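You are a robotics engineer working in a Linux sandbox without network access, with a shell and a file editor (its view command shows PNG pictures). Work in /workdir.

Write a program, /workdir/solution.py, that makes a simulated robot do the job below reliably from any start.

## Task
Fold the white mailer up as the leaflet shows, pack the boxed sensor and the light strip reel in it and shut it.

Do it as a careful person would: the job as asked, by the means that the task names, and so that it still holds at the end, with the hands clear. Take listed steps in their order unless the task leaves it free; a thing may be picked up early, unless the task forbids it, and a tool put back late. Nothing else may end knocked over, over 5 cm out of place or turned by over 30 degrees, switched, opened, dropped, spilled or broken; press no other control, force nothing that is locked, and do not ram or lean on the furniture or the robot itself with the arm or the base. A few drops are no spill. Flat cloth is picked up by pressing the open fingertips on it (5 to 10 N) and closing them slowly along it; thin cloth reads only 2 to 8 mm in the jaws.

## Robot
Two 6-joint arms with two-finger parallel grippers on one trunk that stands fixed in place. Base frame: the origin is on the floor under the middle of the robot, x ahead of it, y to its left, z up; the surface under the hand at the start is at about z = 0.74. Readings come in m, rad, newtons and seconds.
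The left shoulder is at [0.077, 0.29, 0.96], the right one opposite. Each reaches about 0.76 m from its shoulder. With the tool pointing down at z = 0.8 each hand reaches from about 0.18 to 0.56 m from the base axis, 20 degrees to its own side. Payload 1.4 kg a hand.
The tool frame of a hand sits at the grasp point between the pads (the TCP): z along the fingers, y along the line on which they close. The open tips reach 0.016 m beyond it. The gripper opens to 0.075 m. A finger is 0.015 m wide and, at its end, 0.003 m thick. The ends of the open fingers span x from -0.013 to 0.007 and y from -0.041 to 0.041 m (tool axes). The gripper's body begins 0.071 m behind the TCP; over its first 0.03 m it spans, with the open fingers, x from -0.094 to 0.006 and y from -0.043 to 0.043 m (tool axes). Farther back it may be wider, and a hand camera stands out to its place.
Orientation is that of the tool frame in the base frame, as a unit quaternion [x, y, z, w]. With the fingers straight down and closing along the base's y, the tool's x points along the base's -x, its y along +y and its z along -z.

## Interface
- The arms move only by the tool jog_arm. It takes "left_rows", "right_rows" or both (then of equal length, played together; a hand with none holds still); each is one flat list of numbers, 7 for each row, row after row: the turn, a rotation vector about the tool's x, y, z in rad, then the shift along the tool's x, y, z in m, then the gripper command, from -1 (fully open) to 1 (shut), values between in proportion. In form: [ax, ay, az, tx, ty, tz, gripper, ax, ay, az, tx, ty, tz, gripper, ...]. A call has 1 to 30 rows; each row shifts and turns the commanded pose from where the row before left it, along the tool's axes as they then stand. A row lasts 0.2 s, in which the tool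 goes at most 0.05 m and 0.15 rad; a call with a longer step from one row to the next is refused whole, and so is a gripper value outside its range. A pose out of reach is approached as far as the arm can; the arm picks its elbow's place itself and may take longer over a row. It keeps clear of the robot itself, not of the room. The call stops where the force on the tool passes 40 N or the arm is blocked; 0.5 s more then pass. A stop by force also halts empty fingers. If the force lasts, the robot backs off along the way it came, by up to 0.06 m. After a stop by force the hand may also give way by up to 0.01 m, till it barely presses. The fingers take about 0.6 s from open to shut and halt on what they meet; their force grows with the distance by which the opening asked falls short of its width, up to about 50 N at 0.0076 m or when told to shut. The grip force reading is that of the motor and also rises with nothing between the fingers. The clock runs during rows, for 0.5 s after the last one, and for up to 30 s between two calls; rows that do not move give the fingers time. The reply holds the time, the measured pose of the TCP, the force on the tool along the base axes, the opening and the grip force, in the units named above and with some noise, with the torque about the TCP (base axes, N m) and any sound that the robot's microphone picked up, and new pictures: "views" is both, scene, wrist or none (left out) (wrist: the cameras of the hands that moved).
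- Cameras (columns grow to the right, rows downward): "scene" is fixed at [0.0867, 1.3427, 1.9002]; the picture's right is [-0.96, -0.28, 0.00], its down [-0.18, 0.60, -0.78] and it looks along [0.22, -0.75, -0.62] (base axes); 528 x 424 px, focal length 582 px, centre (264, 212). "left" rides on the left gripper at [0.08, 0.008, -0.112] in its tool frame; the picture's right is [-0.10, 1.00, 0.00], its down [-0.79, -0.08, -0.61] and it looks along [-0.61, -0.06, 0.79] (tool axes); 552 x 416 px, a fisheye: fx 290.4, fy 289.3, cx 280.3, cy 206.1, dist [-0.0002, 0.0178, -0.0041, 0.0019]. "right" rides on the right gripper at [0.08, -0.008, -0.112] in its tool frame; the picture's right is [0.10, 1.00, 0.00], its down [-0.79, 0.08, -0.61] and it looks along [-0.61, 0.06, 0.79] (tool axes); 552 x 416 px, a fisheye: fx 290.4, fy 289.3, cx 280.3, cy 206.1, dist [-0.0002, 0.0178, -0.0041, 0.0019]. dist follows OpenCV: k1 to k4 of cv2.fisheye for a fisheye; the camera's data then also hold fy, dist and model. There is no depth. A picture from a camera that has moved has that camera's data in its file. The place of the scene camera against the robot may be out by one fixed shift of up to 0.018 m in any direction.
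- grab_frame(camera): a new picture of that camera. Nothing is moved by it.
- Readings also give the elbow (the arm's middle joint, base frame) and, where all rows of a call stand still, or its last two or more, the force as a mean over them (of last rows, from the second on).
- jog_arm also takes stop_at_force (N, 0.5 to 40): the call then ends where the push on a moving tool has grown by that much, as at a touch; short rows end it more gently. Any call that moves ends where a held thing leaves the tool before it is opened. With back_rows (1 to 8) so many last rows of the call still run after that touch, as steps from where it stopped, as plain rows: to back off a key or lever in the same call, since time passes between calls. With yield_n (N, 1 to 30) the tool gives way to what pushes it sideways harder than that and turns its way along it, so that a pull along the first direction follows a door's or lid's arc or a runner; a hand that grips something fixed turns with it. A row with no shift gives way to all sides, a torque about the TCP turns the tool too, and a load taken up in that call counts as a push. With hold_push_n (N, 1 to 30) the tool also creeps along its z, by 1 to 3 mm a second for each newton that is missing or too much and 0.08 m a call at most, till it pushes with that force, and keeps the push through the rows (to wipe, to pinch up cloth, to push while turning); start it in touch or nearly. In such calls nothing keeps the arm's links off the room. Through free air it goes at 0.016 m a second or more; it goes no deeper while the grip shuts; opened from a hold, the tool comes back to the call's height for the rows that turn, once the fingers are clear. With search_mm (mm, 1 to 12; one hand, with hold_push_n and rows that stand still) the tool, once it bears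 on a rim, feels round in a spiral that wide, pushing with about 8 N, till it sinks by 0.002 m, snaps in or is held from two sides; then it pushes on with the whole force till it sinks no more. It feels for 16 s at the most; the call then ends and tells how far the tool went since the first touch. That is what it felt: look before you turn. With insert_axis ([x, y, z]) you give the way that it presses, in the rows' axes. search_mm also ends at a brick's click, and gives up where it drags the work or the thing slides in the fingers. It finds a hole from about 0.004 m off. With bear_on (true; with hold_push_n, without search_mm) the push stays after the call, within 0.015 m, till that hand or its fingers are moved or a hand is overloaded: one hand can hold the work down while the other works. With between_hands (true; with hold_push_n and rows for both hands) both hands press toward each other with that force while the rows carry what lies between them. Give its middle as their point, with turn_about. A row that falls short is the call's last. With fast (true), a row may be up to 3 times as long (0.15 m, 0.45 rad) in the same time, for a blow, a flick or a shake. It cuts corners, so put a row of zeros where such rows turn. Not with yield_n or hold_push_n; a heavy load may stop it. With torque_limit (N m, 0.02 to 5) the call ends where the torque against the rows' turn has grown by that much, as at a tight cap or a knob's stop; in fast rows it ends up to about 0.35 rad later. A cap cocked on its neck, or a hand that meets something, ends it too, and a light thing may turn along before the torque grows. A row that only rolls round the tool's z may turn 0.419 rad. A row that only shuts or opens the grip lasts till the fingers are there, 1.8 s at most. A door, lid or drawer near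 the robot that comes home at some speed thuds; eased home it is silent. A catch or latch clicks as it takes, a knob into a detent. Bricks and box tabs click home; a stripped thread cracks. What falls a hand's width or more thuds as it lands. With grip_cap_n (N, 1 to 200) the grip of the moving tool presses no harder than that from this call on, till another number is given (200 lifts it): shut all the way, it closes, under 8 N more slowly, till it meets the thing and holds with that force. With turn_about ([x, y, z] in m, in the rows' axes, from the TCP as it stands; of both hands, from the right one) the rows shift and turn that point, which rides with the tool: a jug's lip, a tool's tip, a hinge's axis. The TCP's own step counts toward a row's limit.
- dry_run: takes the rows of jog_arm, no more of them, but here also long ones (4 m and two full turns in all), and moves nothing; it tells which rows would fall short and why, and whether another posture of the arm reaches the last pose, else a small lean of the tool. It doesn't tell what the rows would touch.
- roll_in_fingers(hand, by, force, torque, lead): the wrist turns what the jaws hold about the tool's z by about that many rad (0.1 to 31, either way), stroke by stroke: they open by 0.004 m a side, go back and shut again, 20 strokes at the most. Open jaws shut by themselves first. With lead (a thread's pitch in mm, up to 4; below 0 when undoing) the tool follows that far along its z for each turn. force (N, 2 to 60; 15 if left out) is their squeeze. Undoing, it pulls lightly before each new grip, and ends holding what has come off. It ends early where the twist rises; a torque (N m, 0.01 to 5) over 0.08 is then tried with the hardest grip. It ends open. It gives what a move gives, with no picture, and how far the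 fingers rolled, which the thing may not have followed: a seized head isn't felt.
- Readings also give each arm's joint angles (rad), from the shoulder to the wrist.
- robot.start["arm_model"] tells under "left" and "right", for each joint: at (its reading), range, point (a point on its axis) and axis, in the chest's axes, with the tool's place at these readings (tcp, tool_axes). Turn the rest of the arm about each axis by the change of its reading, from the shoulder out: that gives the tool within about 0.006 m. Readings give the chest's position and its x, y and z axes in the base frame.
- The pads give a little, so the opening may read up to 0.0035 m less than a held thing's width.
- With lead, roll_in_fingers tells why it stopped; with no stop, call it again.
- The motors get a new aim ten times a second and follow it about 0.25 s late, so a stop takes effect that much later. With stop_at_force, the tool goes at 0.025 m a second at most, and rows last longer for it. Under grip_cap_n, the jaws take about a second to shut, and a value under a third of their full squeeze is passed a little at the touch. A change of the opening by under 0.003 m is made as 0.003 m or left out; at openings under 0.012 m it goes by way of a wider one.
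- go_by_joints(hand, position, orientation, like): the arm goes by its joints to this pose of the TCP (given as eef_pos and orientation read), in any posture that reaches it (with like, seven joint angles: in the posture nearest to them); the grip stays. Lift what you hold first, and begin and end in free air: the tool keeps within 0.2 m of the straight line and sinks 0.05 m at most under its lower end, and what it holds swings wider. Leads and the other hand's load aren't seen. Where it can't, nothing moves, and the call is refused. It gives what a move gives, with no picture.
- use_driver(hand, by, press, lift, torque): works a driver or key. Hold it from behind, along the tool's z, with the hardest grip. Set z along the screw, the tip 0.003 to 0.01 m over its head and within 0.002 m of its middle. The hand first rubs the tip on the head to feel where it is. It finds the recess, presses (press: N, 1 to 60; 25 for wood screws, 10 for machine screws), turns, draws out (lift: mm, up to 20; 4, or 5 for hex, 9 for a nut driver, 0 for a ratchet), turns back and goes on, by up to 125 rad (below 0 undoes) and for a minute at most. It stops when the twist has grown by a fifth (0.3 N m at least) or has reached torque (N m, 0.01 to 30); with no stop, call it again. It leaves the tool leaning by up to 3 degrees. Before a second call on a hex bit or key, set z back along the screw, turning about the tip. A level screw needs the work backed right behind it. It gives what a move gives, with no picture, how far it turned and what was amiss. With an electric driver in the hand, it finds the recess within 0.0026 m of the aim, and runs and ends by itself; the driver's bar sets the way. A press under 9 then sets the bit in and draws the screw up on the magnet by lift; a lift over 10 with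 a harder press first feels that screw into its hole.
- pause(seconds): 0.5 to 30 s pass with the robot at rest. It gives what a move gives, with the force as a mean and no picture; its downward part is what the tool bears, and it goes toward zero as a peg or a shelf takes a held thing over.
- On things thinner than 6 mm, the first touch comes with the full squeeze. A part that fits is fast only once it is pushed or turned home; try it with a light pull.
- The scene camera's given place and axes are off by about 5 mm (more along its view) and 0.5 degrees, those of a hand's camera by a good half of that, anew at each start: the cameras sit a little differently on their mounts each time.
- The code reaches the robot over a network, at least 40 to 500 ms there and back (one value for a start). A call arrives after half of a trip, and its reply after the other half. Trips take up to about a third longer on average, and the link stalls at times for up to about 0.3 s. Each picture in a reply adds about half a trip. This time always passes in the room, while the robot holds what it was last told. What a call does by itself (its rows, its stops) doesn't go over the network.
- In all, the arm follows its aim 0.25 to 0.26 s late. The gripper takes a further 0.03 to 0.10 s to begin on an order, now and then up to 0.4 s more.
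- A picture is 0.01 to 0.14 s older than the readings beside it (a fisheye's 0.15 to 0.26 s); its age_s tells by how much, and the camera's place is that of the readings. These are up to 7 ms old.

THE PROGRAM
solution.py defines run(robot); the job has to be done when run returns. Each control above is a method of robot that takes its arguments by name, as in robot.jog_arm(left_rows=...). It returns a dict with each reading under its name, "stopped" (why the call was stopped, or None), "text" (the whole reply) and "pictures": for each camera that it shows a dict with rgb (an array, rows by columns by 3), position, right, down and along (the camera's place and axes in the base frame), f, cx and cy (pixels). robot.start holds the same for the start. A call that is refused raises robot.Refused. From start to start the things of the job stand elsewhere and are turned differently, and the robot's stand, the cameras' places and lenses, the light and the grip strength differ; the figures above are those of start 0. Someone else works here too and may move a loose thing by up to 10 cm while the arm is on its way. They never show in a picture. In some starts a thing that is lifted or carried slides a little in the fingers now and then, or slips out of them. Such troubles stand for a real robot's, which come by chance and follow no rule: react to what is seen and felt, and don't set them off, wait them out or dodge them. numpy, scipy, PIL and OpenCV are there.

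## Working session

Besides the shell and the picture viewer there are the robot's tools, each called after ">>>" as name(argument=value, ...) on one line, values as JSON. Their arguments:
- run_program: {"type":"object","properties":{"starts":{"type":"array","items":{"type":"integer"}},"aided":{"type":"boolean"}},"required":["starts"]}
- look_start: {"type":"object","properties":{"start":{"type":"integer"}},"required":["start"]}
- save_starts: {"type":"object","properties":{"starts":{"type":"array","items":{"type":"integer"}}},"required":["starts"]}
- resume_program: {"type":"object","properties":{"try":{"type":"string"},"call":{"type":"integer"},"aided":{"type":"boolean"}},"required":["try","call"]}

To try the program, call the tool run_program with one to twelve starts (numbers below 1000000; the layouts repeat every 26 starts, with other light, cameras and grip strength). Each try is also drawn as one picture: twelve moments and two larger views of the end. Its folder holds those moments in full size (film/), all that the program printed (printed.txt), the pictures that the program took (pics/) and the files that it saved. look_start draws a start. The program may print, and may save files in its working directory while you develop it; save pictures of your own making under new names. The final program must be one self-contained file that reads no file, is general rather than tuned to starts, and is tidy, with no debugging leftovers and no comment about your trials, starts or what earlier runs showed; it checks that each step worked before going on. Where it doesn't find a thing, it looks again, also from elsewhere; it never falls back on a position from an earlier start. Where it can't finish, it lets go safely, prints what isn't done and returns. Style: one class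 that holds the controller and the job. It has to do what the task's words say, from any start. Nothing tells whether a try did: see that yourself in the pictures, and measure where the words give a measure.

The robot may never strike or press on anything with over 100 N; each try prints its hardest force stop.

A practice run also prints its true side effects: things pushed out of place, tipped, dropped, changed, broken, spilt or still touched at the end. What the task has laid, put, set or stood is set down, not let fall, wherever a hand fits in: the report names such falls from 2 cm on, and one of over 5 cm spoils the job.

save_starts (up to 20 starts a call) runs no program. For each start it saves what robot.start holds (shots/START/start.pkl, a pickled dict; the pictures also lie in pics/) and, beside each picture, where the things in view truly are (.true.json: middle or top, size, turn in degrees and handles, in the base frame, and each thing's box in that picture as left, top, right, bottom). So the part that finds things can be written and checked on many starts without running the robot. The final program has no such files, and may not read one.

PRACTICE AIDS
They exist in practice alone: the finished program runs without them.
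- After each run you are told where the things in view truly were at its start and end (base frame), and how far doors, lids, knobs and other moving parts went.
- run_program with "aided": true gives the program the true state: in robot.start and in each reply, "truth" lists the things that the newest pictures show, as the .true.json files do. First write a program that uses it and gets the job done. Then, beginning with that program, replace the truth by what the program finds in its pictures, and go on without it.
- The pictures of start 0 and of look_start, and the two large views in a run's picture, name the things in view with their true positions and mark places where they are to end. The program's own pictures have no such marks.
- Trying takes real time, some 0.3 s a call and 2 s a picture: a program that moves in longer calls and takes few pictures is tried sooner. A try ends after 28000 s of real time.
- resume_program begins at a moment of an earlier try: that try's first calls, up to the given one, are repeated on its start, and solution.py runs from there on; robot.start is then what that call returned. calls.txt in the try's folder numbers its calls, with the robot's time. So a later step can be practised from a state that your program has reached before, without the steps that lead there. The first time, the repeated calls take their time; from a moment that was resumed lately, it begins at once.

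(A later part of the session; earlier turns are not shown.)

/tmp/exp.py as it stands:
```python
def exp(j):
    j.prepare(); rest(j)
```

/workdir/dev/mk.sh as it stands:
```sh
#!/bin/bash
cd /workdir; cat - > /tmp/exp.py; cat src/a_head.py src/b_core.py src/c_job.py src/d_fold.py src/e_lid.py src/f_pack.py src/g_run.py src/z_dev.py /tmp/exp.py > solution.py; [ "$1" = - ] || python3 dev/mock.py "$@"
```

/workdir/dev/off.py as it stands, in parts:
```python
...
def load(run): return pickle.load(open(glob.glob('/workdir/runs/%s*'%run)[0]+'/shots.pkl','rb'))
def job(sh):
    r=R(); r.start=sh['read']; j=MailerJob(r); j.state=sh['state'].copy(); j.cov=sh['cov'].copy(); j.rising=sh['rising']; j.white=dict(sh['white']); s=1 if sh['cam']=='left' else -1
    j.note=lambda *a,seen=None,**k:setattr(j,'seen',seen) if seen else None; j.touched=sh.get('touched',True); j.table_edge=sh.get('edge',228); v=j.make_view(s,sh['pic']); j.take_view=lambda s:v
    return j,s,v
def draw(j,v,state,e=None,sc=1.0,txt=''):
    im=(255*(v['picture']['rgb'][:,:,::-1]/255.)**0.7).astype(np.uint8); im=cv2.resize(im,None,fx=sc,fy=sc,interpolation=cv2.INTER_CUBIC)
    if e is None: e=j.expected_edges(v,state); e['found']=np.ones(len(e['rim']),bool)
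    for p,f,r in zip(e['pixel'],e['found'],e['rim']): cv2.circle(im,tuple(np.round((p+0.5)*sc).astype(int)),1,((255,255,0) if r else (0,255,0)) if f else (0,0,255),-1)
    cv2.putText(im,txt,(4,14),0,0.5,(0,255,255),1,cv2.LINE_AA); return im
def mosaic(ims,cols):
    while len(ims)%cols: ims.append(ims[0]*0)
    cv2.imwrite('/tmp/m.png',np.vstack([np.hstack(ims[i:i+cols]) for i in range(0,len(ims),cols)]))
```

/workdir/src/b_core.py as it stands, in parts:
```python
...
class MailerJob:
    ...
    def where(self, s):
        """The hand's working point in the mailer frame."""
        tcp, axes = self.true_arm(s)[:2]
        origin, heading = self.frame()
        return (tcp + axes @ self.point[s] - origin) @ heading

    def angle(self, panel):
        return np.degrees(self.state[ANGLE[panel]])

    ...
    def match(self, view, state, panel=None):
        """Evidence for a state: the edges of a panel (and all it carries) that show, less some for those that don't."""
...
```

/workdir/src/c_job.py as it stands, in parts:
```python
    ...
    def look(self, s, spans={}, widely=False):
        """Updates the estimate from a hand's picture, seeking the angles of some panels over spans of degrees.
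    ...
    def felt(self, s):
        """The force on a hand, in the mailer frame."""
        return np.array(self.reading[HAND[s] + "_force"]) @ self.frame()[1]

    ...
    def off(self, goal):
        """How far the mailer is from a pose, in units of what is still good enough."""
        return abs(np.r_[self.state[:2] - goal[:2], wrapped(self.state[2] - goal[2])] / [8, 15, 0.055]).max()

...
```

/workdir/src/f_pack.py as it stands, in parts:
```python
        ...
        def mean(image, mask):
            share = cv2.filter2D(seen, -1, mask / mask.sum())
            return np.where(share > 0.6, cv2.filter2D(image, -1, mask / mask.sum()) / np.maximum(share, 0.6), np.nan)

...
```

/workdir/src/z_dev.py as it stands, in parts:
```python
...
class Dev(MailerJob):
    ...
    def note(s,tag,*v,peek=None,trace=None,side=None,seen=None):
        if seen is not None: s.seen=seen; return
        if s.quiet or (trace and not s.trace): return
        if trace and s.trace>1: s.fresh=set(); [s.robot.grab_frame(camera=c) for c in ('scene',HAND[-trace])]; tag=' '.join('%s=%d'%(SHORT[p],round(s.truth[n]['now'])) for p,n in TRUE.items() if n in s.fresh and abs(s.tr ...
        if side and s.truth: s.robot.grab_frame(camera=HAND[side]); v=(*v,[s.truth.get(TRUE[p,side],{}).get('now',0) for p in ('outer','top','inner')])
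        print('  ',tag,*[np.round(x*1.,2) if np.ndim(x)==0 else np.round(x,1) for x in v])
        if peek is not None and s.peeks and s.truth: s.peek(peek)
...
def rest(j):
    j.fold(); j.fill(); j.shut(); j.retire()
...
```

```bash
cd /workdir; cat runs/081_start3/printed.txt | cut -c1-200; nproc; free -g
```

```text
   table 232.0 700.0 [416.  326.    1.3] [ 514. -438.    0.]
== CK make_room('sensor') 13 24.4
   spotted [416.  326.    1.3] [416.  324.    1.3]
   taken 49.6 [ 0.6 -2.1 12.8]
  #9 peek  | 397 -37 10.3 d [4 2] 0.7
   down [ 94.1 406.9   2.9] [-0.3  0.8  5.9] 49.6
  #10 peek  | 397 -37 10.3 d [4 2] 0.7
== CK make_room('reel') 31 58.4
== fold_front
   drag 1.26 1.0 [  0 190   0] [   0 -190    0]
   expected [401.9  -1.7] 0.48
  #12 Llook  | 400 -7 1.3 d [4 4] 0.7
  #13 Rlook  | 401 -6 1.7 d [3 3] 0.3
  #14 Rlook  | 400 -6 1.7 d [4 3] 0.3
   gap 61.3 [-82.5 -79.7   2. ] 1.74 0.09
   gap 49.9 [-82.8 -82.4  -1.9] [-1.3 -2.7 22.9]
  #15 peek Rfe=46 | 400 -6 1.7 d [4 3] 0.3
  #16 Rlook Rfe=16 | 401 -2 0.6 d [3 4] 0.4
  #17 Llook  | 399 -2 0.9 d [5 4] 0.1
   land 1.35 [ 0.1 -3.3 11.9]
   hover [ -94.8 -154.5   -0. ] [ 1.1 -2.6  1.5]
   gap 2.2 [-92.9 -96.6  10.5]
   peak [ -57.3 -105.1   38.3]
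  #18 peek F=60 Rfe=29 | 399 -2 0.9 d [8 2] 2.1 tilt 1
  #19 Rlook F=29 Rfe=22 | 403 -3 2.5 d [3 3] 0.5
   peak [-15.3 -58.6  15.7]
  #20 peek F=160 Lfe=-76 Rfe=-76 | 403 -3 2.5 d [9 2] 3.5
  #21 RLOOKFAIL F=91 Lfe=-40 Rfe=-40 | 409 -2 5.3 d [2 2] 0.7
  #22 Rlook  | 408 -3 5.5 d [4 3] 0.5
   drag 1.19 1.0 [  0 137   0] [   0 -137    0]
   expected [401.1  -0.4] 0.54
  #23 Llook  | 402 0 0.1 d [4 3] -0.1
  #24 Rlook  | 403 1 0.4 d [3 2] -0.4
  #25 Rlook  | 403 1 0.3 d [3 2] -0.3
   gap 68.4 [   0.4 -154.4    2. ] -0.05 0.63
   gap 64.3 [  -0.5 -151.1    0.1] [-1.7 -1.7 23.8]
  #26 peek Rt=9 Ri=44 | 403 1 0.3 d [4 1] -0.3
  #27 Rlook Rt=1 Ri=18 | 403 -0 0.0 d [4 2] -0.0
  #28 Llook  | 402 -0 0.2 d [5 2] -0.2
   gap 70.8 [  1.1 152.1   2. ] 0.6 0.71
   gap 60.4 [  0.7 153.3  -3.8] [-3.   3.3 22.7]
  #29 peek Li=50 | 402 -0 0.2 d [5 2] -0.2
  #30 Llook Li=22 | 404 -3 0.8 d [4 3] 0.2
== CK fold_back 173 298.6
  #31 Llook  | 405 -3 0.7 d [3 3] 0.3
   gap 65.1 [165.   75.7   2. ] -1.2 0.74
   gap 41.5 [168.3  70.5 -12.5] [ 1.6  0.7 20.8]
  #32 peek Lw=8 | 405 -3 0.7 d [2 3] 0.3
  #33 Llook  | 403 -4 1.0 d [1 3] 0.0
  #34 Llook  | 403 -4 0.8 d [1 3] 0.2
   gap 61.3 [163.8  75.6   2. ] 0.19 0.78
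   gap 49.6 [169.7  77.4  -7.4] [ 1.6  2.9 21.3]
  #35 peek Lw=54 | 403 -4 0.8 d [2 3] 0.2
  #36 Llook Lw=25 | 395 -11 0.7 d [1 3] 0.3
  #37 Rlook  | 394 -10 0.5 d [2 2] 0.5
   land 3.43 [-4.5  2.2  7.9]
   hover [186.  148.4   2.2] [ 0.9  1.4 -1.3]
  #38 Rlook B=42 | 385 -12 0.5 d [7 2] 0.5 tilt 2
   peak
  #39 peek B=139 LID=11 Lbe=-5 Lw=-4 Rbe=-5 | 385 -12 0.5 d [4 3] 1.5
  #40 LLOOKFAIL B=78 Lbe=-1 Lw=8 Rbe=-1 | 384 -13 1.5 d [5 3] 0.5
  #41 Llook LID=1 | 384 -14 1.4 d [5 3] 0.6
== CK fold_ears(-1) 267 459.8
  #42 Llook  | 383 -13 1.4 d [6 3] 0.6
  #43 Rlook  | 386 -11 1.2 d [3 1] 0.8
   peak
  #44 peek B=67 Rbe=145 | 386 -11 1.2 d [3 2] 0.8
  #45 Rlook Rbe=76 | 384 -9 1.9 d [5 0] 0.1
   gap 2.4
   peak
  #46 peek F=88 Rfe=158 | 384 -9 1.9 d [-3 -2] -2.9
  #47 Rlook F=92 Rfe=88 | 379 -12 -1.5 d [3 1] 0.5
== CK fold_ears(1) 310 531.1
  #48 Rlook  | 379 -12 -1.2 d [2 2] 0.2
  #49 Llook  | 379 -14 -0.7 d [2 3] -0.3
   peak
  #50 peek B=61 Lbe=154 | 379 -14 -0.7 d [-2  3] 1.7
  #51 Llook Lbe=81 | 373 -15 0.6 d [4 4] 0.4
   gap 2.2
   peak
  #52 peek F=87 Lfe=157 | 373 -15 0.6 d [-3  6] 2.4 tilt 1
  #53 LLOOKFAIL F=92 Lfe=88 Lbe=78 | 368 -14 3.3 d [2 5] -0.3
  #54 LLOOKFAIL  | 368 -14 3.3 d [2 5] -0.3
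  #55 Llook Lfe=88(95)! | 370 -11 3.2 d [0 2] -0.2
== CK fold_side(-1) 353 608.6
   drag 1.19 1.0 [  0 137   0] [   0 -137    0]
   expected [407.9  -0.8] 0.68
  #56 Llook Lfe=88(95)! | 404 -2 0.7 d [5 4] 0.3
  #57 Rlook Lfe=88(95)! | 405 -1 1.0 d [4 3] 0.0
  #58 Llook  | 405 -1 0.9 d [4 3] 0.1
   gap 2.2
  #59 Rlook B=80 Lbe=91 | 403 -2 0.8 d [3 2] 0.2
   land 0.84 [-0.9 -1.2  8.6]
   hover [  -5.7 -234.9   -0.1] [ 0.4  1.  -0.5]
   peak
  #60 peek Lbe=94 Rbe=88 Ro=84 | 403 -2 0.8 d [0 5] -2.8
  #61 Rlook  | 399 2 -1.3 d [4 1] -0.7
   squeezed 9.0 [ -5.2 -80.9  18.7] [ 89.9  70.  110.1]
   leant 9.5 [ -7.7 -89.4  17.1] [ 90.4  72.2 107.9]
   open 25.5 [ -8.4 -92.7  16.1] [ 89.9  71.  108. ]
  #62 Rlook B=83 Ro=90 Rt=71(78)! Ri=108(101)! | 403 2 -2.3 d [1 1] 0.3
   !! 420 ['heard: click, click']
   pressed [-14.1 -88.4  63.2] [89.8 80.5 98.8]
== CK fold_side(1) 426 718.5
  #63 Rlook B=88 Rfe=90(85)! Rt=82(89)! Ri=97(90)! | 405 1 -2.4 d [2 0] 0.4
   gap 8.9
  #64 Llook Rfe=90(85)! Rt=82(87)! Ri=98(90)! | 405 -3 -2.3 d [2 4] 0.3
   land 2.23 [0.2 0.3 7.3]
   hover [ -6.9 233.2   0.6] [ 2.6  1.5 -2.1]
   peak
  #65 peek Lbe=89 Lo=84 | 404 -4 -2.3 d [3 2] -0.7
  #66 Llook Rfe=90(85)! Ri=98(90)! | 404 -6 -2.9 d [3 4] -0.1
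   squeezed 22.8 [-6.5 73.1 20. ] [89.1 94.4 68. ]
   eased 19.1 [-6.1 82.8 23.6] [89.  83.6 83.3]
   leant 9.9 [-8.7 87.8 18.3] [ 90.4  74.8 105.4]
   open 26.0 [-10.2  89.2  16. ] [ 89.7  78.7 100.5]
  #67 Llook Lo=90 Lt=80 Li=99 Rfe=90(85)! Ri=98(90)! | 404 -8 -2.7 d [2 4] -0.3
   !! 488 ['heard: click, click']
   pressed [-13.2  88.   60.8] [89.6 94.9 85.5]
== CK pack('sensor') 495 819.2
== make_room('sensor')
   spotted [414. 380.  -0.] [410. 378.   0.]
   taken 49.6 [ 0.4  0.6 17.7]
  #69 peek Lt=95 Li=86 | 404 -8 -2.7 d [1 5] 0.7
  #70 Llook Lfe=90(85)! Lt=95(89)! Li=86(90)! Rfe=90(85)! Ri=98(90)! | 403 -6 -2.4 d [2 2] 0.4
   down [ 6.8 32.6 11.6] [-0.7  0.9  6.8] 49.6
  #71 peek  | 403 -6 -2.4 d [2 2] 0.4
   !! 512 ["left hand out of reach, approached as far as the arm can: row 1 (row 1: the arm can't take that pose from this posture; short by 0.0 m and 0.052 rad)"]
  #72 Llook Lfe=90(85)! Lt=94(89)! Rfe=90(84)! | 400 -8 -2.3 d [5 4] 0.3
   inside 1.0 [ 4.6 34.   0. ] 0.53
== CK pack('reel') 518 857.1
== make_room('reel')
   spotted [ 514. -438.    0.] [ 516. -440.    0.]
   taken 55.0 [-1.3 -0.3 10. ]
  #75 peek  | 400 -8 -2.3 d [5 4] 0.3
  #76 Rlook Lfe=90(85)! Rfe=90(81)! Ri=98(90)! | 401 -7 -2.1 d [4 4] 0.1
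   down [ 11.4 -30.6  11.6] [-1.9 -2.1  2.6] 55.0
  #77 peek  | 401 -7 -2.1 d [4 4] 0.1
  #78 Rlook Lfe=90(85)! Lt=94(89)! Rfe=90(83)! Ri=98(90)! | 400 -9 -2.0 d [5 5] 0.0
   inside 1.0 [  6.9 -30.9   0. ] 0.59
== CK fold_flaps(1) 541 896.2
  #80 Rlook Lt=94(79)! Rfe=90(83)! Ri=98(90)! | 403 -6 -2.4 d [2 2] 0.4
   gap 8.9
  #81 Llook Lfe=90(81)! Li=86(91)! Rfe=90(83)! Rt=81(73)! Ri=99(90)! | 401 -7 -2.2 d [4 3] 0.2
   gap 2.1
   peak [ 90.5  55.9 163.5]
  #82 peek B=85 LID=-26 TUCK=109 | 401 -7 -2.2 d [4 2] 0.2
  #83 LLOOKFAIL B=90 LID=-8 Lfe=90(81)! Li=86(91)! Rfe=90(83)! Rt=81(72)! Ri=100(90)! | 404 -7 -3.1 d [2 1] 0.1
  #84 Llook TUCK=58 Lfe=90(81)! Li=86(91)! Rfe=90(83)! Rt=81(69)! Ri=100(90)! | 403 -11 -3.0 d [2 5] -0.0
  #85 Llook Lfe=90(82)! Li=86(91)! Rfe=90(83)! Rt=81(69)! Ri=100(90)! | 403 -11 -3.1 d [2 5] 0.1
  #86 Llook Lt=94(79)! Rfe=90(83)! Rt=81(69)! Ri=100(90)! | 405 -10 -3.2 d [1 5] 0.2
   swung [-2.7 -0.  -0.6]
  #87 peek LID=-4 Lw=127 | 405 -10 -3.2 d [1 4] 0.2
   creased 5.4 [ 58.3  54.  122.2]
  #88 peek LID=6 Lw=172 | 405 -10 -3.2 d [3 3] -0.8
  #89 Llook LID=0 Lt=94(79)! Lw=97 Rfe=90(83)! Rt=81(64)! Ri=100(90)! | 406 -15 -4.0 d [2 7] -0.0
== CK fold_flaps(-1) 605 1010.5
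  #90 Llook Lfe=90(83)! Lt=94(79)! Li=86(91)! Rt=80(66)! | 404 -12 -3.3 d [3 4] 0.3
   gap 8.9
  #91 Rlook Lfe=90(83)! Lt=94(76)! Li=86(91)! Ri=100(90)! | 407 -2 -1.2 d [3 2] 1.2
  #92 Rlook Lfe=90(83)! Lt=94(76)! Li=86(91)! Ri=100(90)! | 407 -1 -0.9 d [3 2] 0.9
  #93 Rlook Lfe=90(83)! Lt=94(76)! Li=86(91)! Rt=80(67)! | 407 0 -0.6 d [3 1] 0.6
   swung [-2.1  1.5 -0.2]
  #94 peek Rw=121 | 407 0 -0.6 d [3 3] 0.6 tilt 1
   creased 5.3 [ 60.7 -52.2 123.1]
  #95 peek LID=7 Rw=172 | 407 0 -0.6 d [5 4] 1.6 tilt 1
  #96 Rlook LID=1 Lfe=90(83)! Lt=94(71)! Li=86(91)! Rt=80(67)! Rw=97 | 409 5 0.4 d [2 0] 0.6 tilt 1
  #97 Rlook Lfe=90(83)! Lt=93(67)! Li=86(91)! Rfe=90(81)! Rt=80(67)! Ri=100(90)! | 405 4 0.9 d [3 3] 0.1
  #98 Llook Lfe=90(82)! Lt=93(67)! Li=86(91)! Rfe=90(81)! Rt=80(67)! Ri=100(90)! | 406 4 0.9 d [2 3] 0.1
== CK lower_lid(1) 652 1096.7
   lowered 44.7
  #99 peek LID=72 TUCK=118 | 406 4 0.9 d [9 1] 0.1
   pushed [2.6 0.3 1.6]
  #100 peek LID=76 TUCK=101 | 406 4 0.9 d [-9  6] 4.1
   pushed [ 9.8 -4.1 12.4]
  #101 peek LID=86 TUCK=94 | 406 4 0.9 d [-11   7] 4.1
   pushed [ 6.5 -4.5  7.8]
  #102 peek LID=91 TUCK=88 | 406 4 0.9 d [-11   7] 4.1
   pushed [ 6.9 -5.1  3.6]
  #103 peek  | 406 4 0.9 d [-11   7] 4.1
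   pressed [12.  -9.4 11.7]
  #104 peek  | 406 4 0.9 d [-11   7] 4.1
  #105 Llook LID=91(81)! Lfe=90(82)! Lt=93(68)! Li=86(91)! Rfe=90(82)! Rt=80(55)! Ri=100(90)! Rw=96(101)! | 395 6 5.0 d [0 5] -0.0
  #106 Rlook LID=91(81)! Lfe=90(82)! Lt=93(61)! Li=86(91)! Rfe=90(82)! Rt=80(55)! Ri=100(89)! Rw=96(101)! | 395 7 5.0 d [0 4] 0.0
2
               total        used        free      shared  buff/cache   available
Mem:               3           0           3           0           0           3
Swap:              0           0           0
```

```bash
cd /workdir; sed -n '/fold_side(-1)/,$p' runs/081_start0/printed.txt | cut -c1-200; ls runs/081_start0; df -h /workdir
```

```text
== CK fold_side(-1) 361 680.6
   drag 1.19 1.0 [  0 137   0] [   0 -137    0]
   expected [408.2  -2.1] 0.06
  #61 Llook  | 405 -5 -0.4 d [14 10] 0.4
  #62 Rlook  | 407 -2 -0.2 d [12  7] 0.2
  #63 Llook  | 406 -2 -0.2 d [13  7] 0.2
   gap 2.3
  #64 Rlook B=81 Lbe=93 | 403 -3 -0.9 d [13  5] -0.1
   land 1.22 [-0.  -3.2  9.5]
   hover [  -4.2 -235.5    0.8] [ 2.3 -0.9 -0.8]
   peak
  #65 peek Lbe=95 Rbe=88 Ro=84 | 403 -3 -0.9 d [11  7] -2.1
  #66 Rlook  | 402 -0 -3.8 d [12  5] 0.8
   squeezed 8.8 [ -9.5 -80.2  14.2] [ 89.9  70.8 109.3]
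   leant 9.7 [-12.  -88.4  11.3] [ 90.4  76.7 103.6]
   !! 419 ["right hand out of reach, approached as far as the arm can: row 1 (row 1: the arm can't take that pose from this posture; short by 0.0 m and 0.052 rad)"]
   open 25.7 [-10.7 -88.2  14.6] [ 89.7  76.2 102.9]
  #67 Rlook B=84 Rfe=90 Ro=90 Rt=76 Ri=103 | 404 1 -4.9 d [10  6] 0.9
   !! 427 ['heard: click, click']
   pressed [-18.5 -91.3  56.3] [90.4 85.5 94. ]
== CK fold_side(1) 434 795.2
  #68 Rlook F=88 B=88 Rt=85 Ri=94 | 405 -0 -4.8 d [12  5] -0.2
   gap 8.8
  #69 Llook Ri=95(90)! | 408 -5 0.4 d [13  8] 0.6
   land 0.35 [-2.3  0.5  9.3]
   hover [ -3.4 234.5   1.3] [ 0.2 -0.7 -0.8]
   peak
  #70 peek Lbe=89 Lo=85 | 408 -5 0.4 d [15  6] 0.6
  #71 Llook Ri=95(90)! | 410 -7 0.3 d [13  8] 0.7
   squeezed 22.7 [-3.3 75.2 24.3] [89.6 98.6 61.7]
   eased 21.4 [-2.  84.8 29.1] [89.1 94.9 67.2]
   leant 21.8 [-4.5 85.8 23. ] [90.4 86.  77.8]
   !! 489 ["left hand out of reach, approached as far as the arm can: row 1 (row 1: the arm can't take that pose from this posture; short by 0.0 m and 0.07 rad)"]
   open 26.5 [-1.3 86.3 27.8] [88.6 78.2 83.2]
  #72 Llook Lbe=85(90)! Lo=52(90)! Lt=58(78)! Li=48(101)! Ri=95(90)! | 413 -7 0.9 d [11  9] 0.1
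   pressed [-14.5  86.2  58.6] [51.6 55.9 63.3]
  #73 LLOOKFAIL Lt=58(89)! Li=48(90)! Rt=85(80)! Ri=95(90)! | 412 -6 0.4 d [12  8] 0.6
  #74 Llook Lbe=85(90)! Li=48(84)! Rt=85(80)! Ri=95(90)! | 412 -5 0.3 d [12  7] 0.7
   !! 518 ['stopped in row 2 (left hand): the held thing left the tool; the commanded pose is now the measured one']
   !! 521 ['stopped in row 4 (left hand): the held thing left the tool; the commanded pose is now the measured one']
   squeezed 8.6 [-12.6  79.7   6.9] [ 90.4  59.1 120.5]
   leant 11.9 [-14.8  87.9   4. ] [ 90.4  61.2 118.4]
   open 25.6 [-12.9  91.3   6.7] [ 90.1  60.8 116.2]
  #75 LLOOKFAIL F=91 Lo=52(90)! Lt=28(78)! Li=68(101)! Rt=86(80)! Ri=95(90)! | 412 -5 0.3 d [16  4] -1.3
  #76 LLOOKFAIL B=90 Lo=46(90)! Lt=28(78)! Li=68(101)! Rt=86(79)! Ri=95(90)! | 416 -9 -0.9 d [12  8] 0.9
  #77 Llook Rt=86(78)! Ri=95(90)! | 415 -8 -0.9 d [13  7] 0.9
   !! 552 ['stopped in row 1 (left hand): the arm was blocked; the commanded pose is now the measured one']
   squeezed 36.7 [22.5 55.9 59.4] [ 82.6 -11.9 129.1]
   eased 25.9 [22.1 79.6 62.3] [ 81.7  -9.7 129. ]
   leant 27.4 [20.5 71.  58.3] [ 85.1   8.  115.8]
   !! 560 ["left hand out of reach, approached as far as the arm can: row 1 (row 1: the arm can't take that pose from this posture; short by 0.0 m and 0.07 rad)"]
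   open 26.3 [23.9 73.6 61.8] [ 83.9  21.2 107.7]
  #78 Llook Lo=55(90)! Lt=17(78)! Li=79(101)! Lw=10 Rfe=90(85)! Rt=85(76)! Ri=95(90)! | 424 -18 -3.8 d [15  4] 0.8
   pressed [-17.6  89.9  53.3] [50.8 26.4 94. ]
  #79 LLOOKFAIL Lt=17(89)! Li=80(90)! Rfe=90(85)! Rt=85(75)! Ri=95(90)! | 426 -22 -3.4 d [13  8] 0.4
  #80 Llook Rfe=90(85)! Rt=85(75)! Ri=95(90)! | 425 -21 -3.5 d [13  8] 0.5
   !! 589 ['stopped in row 2 (left hand): the held thing left the tool; the commanded pose is now the measured one']
   squeezed 41.0 [13.5 53.6 52.9] [ 85.2  -7.8 123.8]
   eased 35.8 [15.6 78.6 68.1] [ 85.9  -9.4 126.3]
   leant 37.1 [11.8 71.  54. ] [ 85.    3.9 116.6]
   open 29.0 [14.  75.9 55.9] [ 85.    9.5 120.9]
  #81 LLOOKFAIL Lbe=88 Lo=63(90)! Lt=16(78)! Li=87(101)! Lw=6(11)! Rfe=90(85)! Rt=85(75)! Ri=96(90)! | 425 -21 -3.5 d [18  2] -0.5
  #82 LLOOKFAIL Lt=16(78)! Li=86(101)! Rfe=90(84)! Rt=85(75)! Ri=96(90)! | 429 -25 -4.8 d [13  7] 0.8
  #83 Llook Li=85(108)! Rfe=90(84)! Rt=85(76)! Ri=96(90)! | 428 -25 -4.9 d [14  7] 0.9
UNFINISHED the tabs of the left side do not click home
  #86 peek  | 428 -25 -4.9 d [14  8] 0.9
calls.txt
film
film.png
pics
printed.txt
shots.pkl
solution.py
Filesystem      Size  Used Avail Use% Mounted on
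/dev/vda        252G  3.1G   79G   4% /
```

```bash
cd /workdir; cp -r src old/src_081; python3 - <<'E'
import re
p='src/z_dev.py'; t=open(p).read()
t=t.replace("        if s.quiet or (trace and not s.trace): return\n","        if s.quiet or (trace and not s.trace): return\n        if trace and s.trace==3: side,trace=trace,None\n")
open(p,'w').write(t)
E
dev/mk.sh - <<'E'
def exp(j):
    j.peeks=False
    old=j.roll_side
    def roll(s):
        j.trace=3; old(s); j.trace=0
        j.note('rolled',j.where(s),j.felt(s),side=s)
    j.roll_side=roll
    def click(s): assert 0
    j.click_side=click
    rest(j)
E
```

```text
(no output)
```

>>> resume_program(try="081_start0", call=434, aided=true)

```text
start 0: the program ran to its end; ended at 892 s after 71 calls; force stops 0; side effects: kit mailer right side is still touched; kit mailer right inner is still touched; picture: runs/082_start0/film.png
truly, at the start (base frame, m): white mailer middle [0.457, 0.024, 0.741], turned -88.0 degrees; boxed sensor middle [0.363, 0.357, 0.749], turned 161.0 degrees; white mailer inside top [0.461, 0.024, 0.743], turned -88.0 degrees; light strip reel middle [0.363, -0.216, 0.748], turned 54.0 degrees; white mailer left front ear middle [0.366, 0.135, 0.741], turned to -0.0 degrees (shut 90.0, open 0.0); white mailer front wall middle [0.369, 0.02, 0.741], turned to 0.0 degrees (shut 90.0, open 0.0); white mailer left outer wall middle [0.452, 0.148, 0.741], turned to -0.0 degrees (shut 90.0, open 0.0); white mailer left wall top middle [0.451, 0.183, 0.741], turned to 0.0 degrees (shut 90.0, open 0.0); white mailer left inner wall middle [0.449, 0.218, 0.741], turned to 0.0 degrees (shut 90.0, open 0.0); white mailer left back ear middle [0.539, 0.142, 0.741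], turned to 0.0 degrees (shut 90.0, open 0.0); white mailer right front ear middle [0.375, -0.095, 0.741], turned to -0.0 degrees (shut 90.0, open 0.0); white mailer back wall middle [0.545, 0.027, 0.741], turned to -0.0 degrees (shut 90.0, open 0.0); white mailer right outer wall middle [0.462, -0.101, 0.741], turned to -0.0 degrees (shut 90.0, open 0.0); white mailer right wall top middle [0.463, -0.136, 0.741], turned to 0.0 degrees (shut 90.0, open 0.0); white mailer left lid wing middle [0.628, 0.136, 0.741], turned to 0.0 degrees (shut 90.0, open 0.0); white mailer right back ear middle [0.548, -0.088, 0.741], turned to 0.0 degrees (shut 90.0, open 0.0)
truly, at the end (base frame, m): white mailer middle [0.429, 0.002, 0.741], turned -91.0 degrees; boxed sensor middle [0.363, 0.357, 0.749], turned 161.0 degrees; white mailer inside top [0.433, 0.002, 0.743], turned -91.0 degrees; light strip reel middle [0.371, -0.361, 0.748], turned -6.0 degrees; white mailer right wall top middle [0.428, -0.087, 0.805], turned to 86.5 degrees (shut 90.0, open 0.0); white mailer right inner wall middle [0.428, -0.084, 0.774], turned to 93.9 degrees (shut 90.0, open 0.0); white mailer right outer wall middle [0.428, -0.091, 0.773], turned to 90.2 degrees (shut 90.0, open 0.0); white mailer right front ear middle [0.396, -0.087, 0.772], turned to 89.7 degrees (shut 90.0, open 0.0); white mailer left wall top middle [0.431, 0.092, 0.805], turned to 80.1 degrees (shut 90.0, open 0.0); white mailer left front ear middle [0.399, 0.093, 0.772], turned to 89.5 degrees (shut 90.0, open 0.0); white mailer left inner wall middle [0.431, 0.089, 0.775], turned to 99.2 degrees (shut 90.0, open 0.0); white mailer left outer wall middle [0.431, 0.096, 0.773], turned to 89.6 degrees (shut 90.0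, open 0.0); white mailer left lid wing middle [0.488, 0.105, 0.86], turned to 21.0 degrees (shut 90.0, open 0.0); white mailer right lid wing middle [0.493, -0.104, 0.859], turned to 0.0 degrees (shut 90.0, open 0.0); white mailer front wall middle [0.372, 0.003, 0.773], turned to 89.1 degrees (shut 90.0, open 0.0); white mailer back wall middle [0.486, 0.001, 0.773], turned to 89.0 degrees (shut 90.0, open 0.0)
truly, parts that move: white mailer left front ear turns from 90 (shut) to 0 (open) degrees: -0 at the start, -76.9 to 153.9 on the way, 89.5 at the end; white mailer front wall turns from 90 (shut) to 0 (open) degrees: 0 at the start, 0 to 160.7 on the way, 89.1 at the end; white mailer left outer wall turns from 90 (shut) to 0 (open) degrees: -0 at the start, -0.5 to 90.4 on the way, 89.6 at the end; white mailer left wall top turns from 90 (shut) to 0 (open) degrees: 0 at the start, 0 to 98.5 on the way, 80.1 at the end; white mailer left inner wall turns from 90 (shut) to 0 (open) degrees: 0 at the start, 0 to 100.9 on the way, 99.2 at the end; white mailer left back ear turns from 90 (shut) to 0 (open) degrees: 0 at the start, -6.7 to 147 on the way, 89.5 at the end; white mailer right front ear turns from 90 (shut) to 0 (open) degrees: -0 at the start, -76.9 to 155.4 on the way, 89.7 at the end; white mailer back wall turns from 90 (shut) to 0 (open) degrees: -0 at the start, -0 to 89 on the way, 89 at the end
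== fold_front
== fold_back
== fold_ears(-1)
== fold_ears(1)
== fold_side(-1)
== fold_side(1)
  #0 Rlook F=88 B=88 Li=18 Rfe=90 Rbe=90 Ro=90 Rt=85 Ri=94 | 405 -0 -4.8 d [12  5] -0.2
   gap 8.8
  #1 Llook Lw=7 Ri=95(90)! | 412 4 -0.5 d [9 9] 0.5 tilt 2
   land 0.15 [-0.2  1.2  9.4]
   hover [ -4.6 234.5   1.4] [ 2.   0.5 -0.5]
   peak
  #2 Llook Ri=95(90)! | 411 3 0.8 d [9 8] 1.2 tilt 1
   follow [ -8.  136.2  74. ] [-0.4  3.3 -6.1] [ 0.  -2.   0.3] [62.2  1.1 17.9]
   follow [ -8.  114.5  83. ] [ 1.   1.4 -1.8] [-0.2 -1.4 -1. ] [76.3  1.3 18.2]
   follow [-8.  88.8 85.4] [ 3.   0.6 -1. ] [-0.  -1.3 -2.2] [90.4  7.8 27.4]
   follow [-8.  84.6 83.2] [4.1 1.4 0.3] [ 0.5 -4.1 -5.3] [90.4 14.7 36.7]
   follow [-8.  81.  80.9] [4.7 1.9 4.2] [ 1.  -5.7 -9.5] [90.4 35.5 39.3]
   follow [-8.  76.5 76.3] [ 5.5 -5.  17.4] [  0.9  -2.5 -11.9] [87.2 89.2 38.3]
   follow [-8.  73.7 70.6] [ 4.4 -9.3 14.2] [-0.2  2.8 -9.9] [88.5 98.2 37.3]
   follow [-8.  72.8 64.3] [ 3.8 -7.8 11.4] [-0.3  2.8 -8.7] [88.6 98.3 39.1]
   follow [-8.  73.8 58.2] [ 3.  -4.8  5. ] [-0.4  2.  -7.9] [88.6 98.2 40. ]
   follow [-8.  64.2 51.5] [-0.5  1.2 -4.1] [-0.   1.   0.1] [86.6 89.9 29.5]
   follow [-8.  58.5 39.4] [-6.5  4.3 -7.9] [0.4 0.4 1. ] [88.7 93.7 30.8]
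   follow [-8.  64.7 29.2] [-9.2 -3.7 -5.3] [0.3 0.4 1. ] [89.2 98.5 59.8]
   rolled [11.3 74.8 30.4] [-3.4  4.2  6.7] [89.1 96.4 65.2]
   squeezed 21.1 [11.3 74.7 30.1] [89.1 95.3 66.8]
   eased 16.9 [18.6 84.5 37.8] [89.  79.2 89.8]
   !! 499 ['heard: click, click']
   leant 11.0 [ 8.9 85.7 28.1] [ 90.4  79.5 100.8]
   open 25.7 [ 9.4 84.6 31.3] [89.6 79.6 99.6]
  #3 Llook Lfe=90 Lbe=90 Lo=90 Lt=80 Li=99 Lw=21(9)! Rt=86(81)! | 417 -2 -1.6 d [12  7] 0.6
ASSERT
```

```bash
cd /workdir; sed -n '1,/fold_side(-1)/p' runs/081_start0/printed.txt | cut -c1-160 | grep -v -e '^   peak' -e '^   gap [4-7]' -e hover
```

```text
   table 272.0 716.0 [352.  354.   -0.3] [ 348. -216.    0.]
== CK make_room('sensor') 13 26.6
== make_room('reel')
   spotted [ 348. -216.    0.] [ 344. -218.    0.]
   taken 54.7 [ 4.   0.7 15.8]
  #9 peek  | 442 22 1.9 d [15  4] 0.1
   down [ -97.5 -378.8    4. ] [-3.4  0.6  9.9] 54.7
  #10 peek  | 442 22 1.9 d [15  4] 0.1
   !! 28 ["right hand out of reach, approached as far as the arm can: row 1 (row 1: the arm can't take that pose from this posture; short by 0.0 m and 0.052 rad
== CK fold_front 33 64.6
   drag 1.37 1.0 [  0 190   0] [   0 -190    0]
   expected [404.3   2.3] -0.04
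  #12 Llook  | 407 2 0.0 d [16  6] 1.0
  #13 Rlook  | 408 4 0.5 d [15  5] 0.5
  #14 Rlook  | 408 3 0.3 d [15  6] 0.7
  #15 peek Rfe=51 | 408 3 0.3 d [15  4] 0.7
  #16 Rlook Rfe=23 | 407 1 0.3 d [15  6] 0.7
  #17 Llook  | 406 2 0.4 d [16  5] 0.6
   land 0.81 [-2.8 -1.4  9.8]
   gap 2.3 [-94. -99.  12.]
  #18 peek F=60 Rfe=30 | 406 2 0.4 d [19  4] 1.6 tilt 1
  #19 Rlook F=29 Rfe=24 | 410 1 1.9 d [15  4] 0.1
  #20 peek F=161 Lfe=-77 Rfe=-77 | 410 1 1.9 d [19  4] 2.1
  #21 RLOOKFAIL F=93 Lfe=-42 Rfe=-42 | 415 2 3.6 d [14  3] 0.4
  #22 Rlook  | 414 1 3.9 d [15  4] 0.1
   drag 1.19 1.0 [  0 137   0] [   0 -137    0]
   expected [401.8   0. ] -0.1
  #23 Llook  | 399 -2 0.7 d [17  6] 0.3
  #24 Rlook  | 401 -1 0.9 d [15  5] 0.1
  #25 Rlook  | 401 -1 0.9 d [15  4] 0.1
  #26 peek Rt=8 Ri=44 | 401 -1 0.9 d [15  3] 0.1
  #27 Rlook Rt=1 Ri=19 | 401 -0 0.8 d [15  4] 0.2
  #28 Llook  | 401 -1 0.9 d [15  5] 0.1
  #29 peek Lt=8 Li=44 | 401 -1 0.9 d [15  6] 0.1
  #30 Llook Lt=1 Li=18 | 402 -0 1.1 d [14  5] -0.1
== CK fold_back 164 301.7
  #31 Llook  | 402 -1 1.0 d [14  6] 0.0
  #32 peek Lw=44 | 402 -1 1.0 d [15  6] 1.0
  #33 Llook Lw=17 | 400 -4 1.1 d [12  5] 0.9
  #34 Rlook  | 399 -4 1.1 d [13  6] 0.9
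   land 2.09 [-5.7  1.   8.2]
   !! 205 ['stopped in row 4 (left hand): the held thing left the tool; the commanded pose is now the measured one']
  #35 Rlook B=40 Lw=22(16)! | 387 -9 0.0 d [18  5] 1.0 tilt 3
  #36 peek B=139 Lbe=-5 Lw=-2 Rbe=-6 | 387 -9 0.0 d [14  5] 2.0
   !! 226 ['stopped in row 4 (left hand): the held thing left the tool; the commanded pose is now the measured one']
  #37 LLOOKFAIL B=80 Lbe=-1 Lw=7 Rbe=-1 | 385 -10 1.9 d [16  6] 1.1
  #38 Llook  | 386 -12 1.9 d [16  8] 1.1
== CK fold_ears(-1) 237 432.4
  #39 Llook  | 385 -12 1.9 d [16  7] 1.1
  #40 Rlook  | 388 -10 1.8 d [13  4] 1.2
  #41 peek B=64 Rbe=161 | 388 -10 1.8 d [6 3] -1.8
  #42 Rlook Rbe=86 | 379 -10 -0.4 d [15  4] 0.4
   gap 0.0
  #43 peek F=88 | 379 -10 -0.4 d [16  4] 0.4
  #44 Rlook  | 381 -11 -0.7 d [14  4] 0.7
   gap 2.3
  #45 peek Rfe=155 | 381 -11 -0.7 d [8 3] -1.3
  #46 Rlook F=92 Rfe=87 Rbe=83 | 376 -11 -2.5 d [13  3] 0.5
== CK fold_ears(1) 289 530.1
  #47 Rlook  | 376 -12 -2.2 d [13  5] 0.2
  #48 Llook  | 376 -15 -1.9 d [13  7] -0.1
  #49 peek Lbe=147 | 376 -15 -1.9 d [14  7] -0.1
  #50 Llook Lbe=78 | 374 -15 -2.1 d [16  8] 0.1
   gap 0.0
  #51 peek F=87 | 374 -15 -2.1 d [16  8] 0.1
  #52 Llook  | 375 -15 -2.3 d [15  8] 0.3
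   gap 3.4
  #53 peek Lfe=154 | 375 -15 -2.3 d [13  8] 1.3
  #54 LLOOKFAIL F=92 Lfe=86 | 374 -15 -1.0 d [14  7] 0.0
  #55 LLOOKFAIL  | 376 -15 -1.2 d [12  8] 0.2
  #56 Llook Lfe=86(1)! | 376 -12 -1.8 d [12  4] 0.8
   gap 0.0
  #57 peek F=82 Lfe=150 | 376 -12 -1.8 d [12  4] 0.8
  #58 LLOOKFAIL F=82(94)! Lfe=88 | 373 -14 -1.3 d [15  8] 0.3
  #59 LLOOKFAIL  | 375 -15 -1.1 d [13  8] 0.1
  #60 Llook  | 378 -14 -1.2 d [10  7] 0.2
== CK fold_side(-1) 361 680.6
```

```bash
cd /workdir; cat > /tmp/a.py <<'E'
exec(open('/workdir/dev/off.py').read())
S=load('081_start0'); ims=[]
for i in (21,37,40,54,56,58):
    sh=S[i]; j,s,v=job(sh); ok=j.look(s,sh.get('spans',{})); e=j.seen
    print(i,ok,sh.get('spans'),e['found'].sum(),len(e['found']),e['found'][~e['rim']].mean(),{SHORT[p]:(round(j.angle(p)),round(j.match(v,j.state,p),1)) for p in sh.get('spans',{})})
    ims.append(draw(j,v,j.state,e,1.0,str(i)))
mosaic(ims,3)
E
python3 /tmp/a.py
```

```text
21 False {'front': (0, 110), ('front ear', -1): (-55, 45)} 167 182 0.9668874172185431 {'F': (94, 38.1), 'Rfe': (-44, 2.4)}
37 False {'back': (0, 110), ('wing', 1): (-30, 50)} 257 403 0.8480565371024735 {'B': (80, 8.8), 'Lw': (8, -1.5)}
40 True {('front ear', -1): (-55, 100)} 247 350 0.8643410852713178 {'Rfe': (-42, 13.8)}
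54 False {('front ear', 1): (-55, 110)} 277 322 0.9662447257383966 {'Lfe': (86, 1.2)}
56 True {('front ear', 1): (-55, 110)} 281 400 0.9854545454545455 {'Lfe': (1, 4.1)}
58 False {('front ear', 1): (-55, 110)} 242 314 0.9696969696969697 {'Lfe': (89, 2.4)}
```

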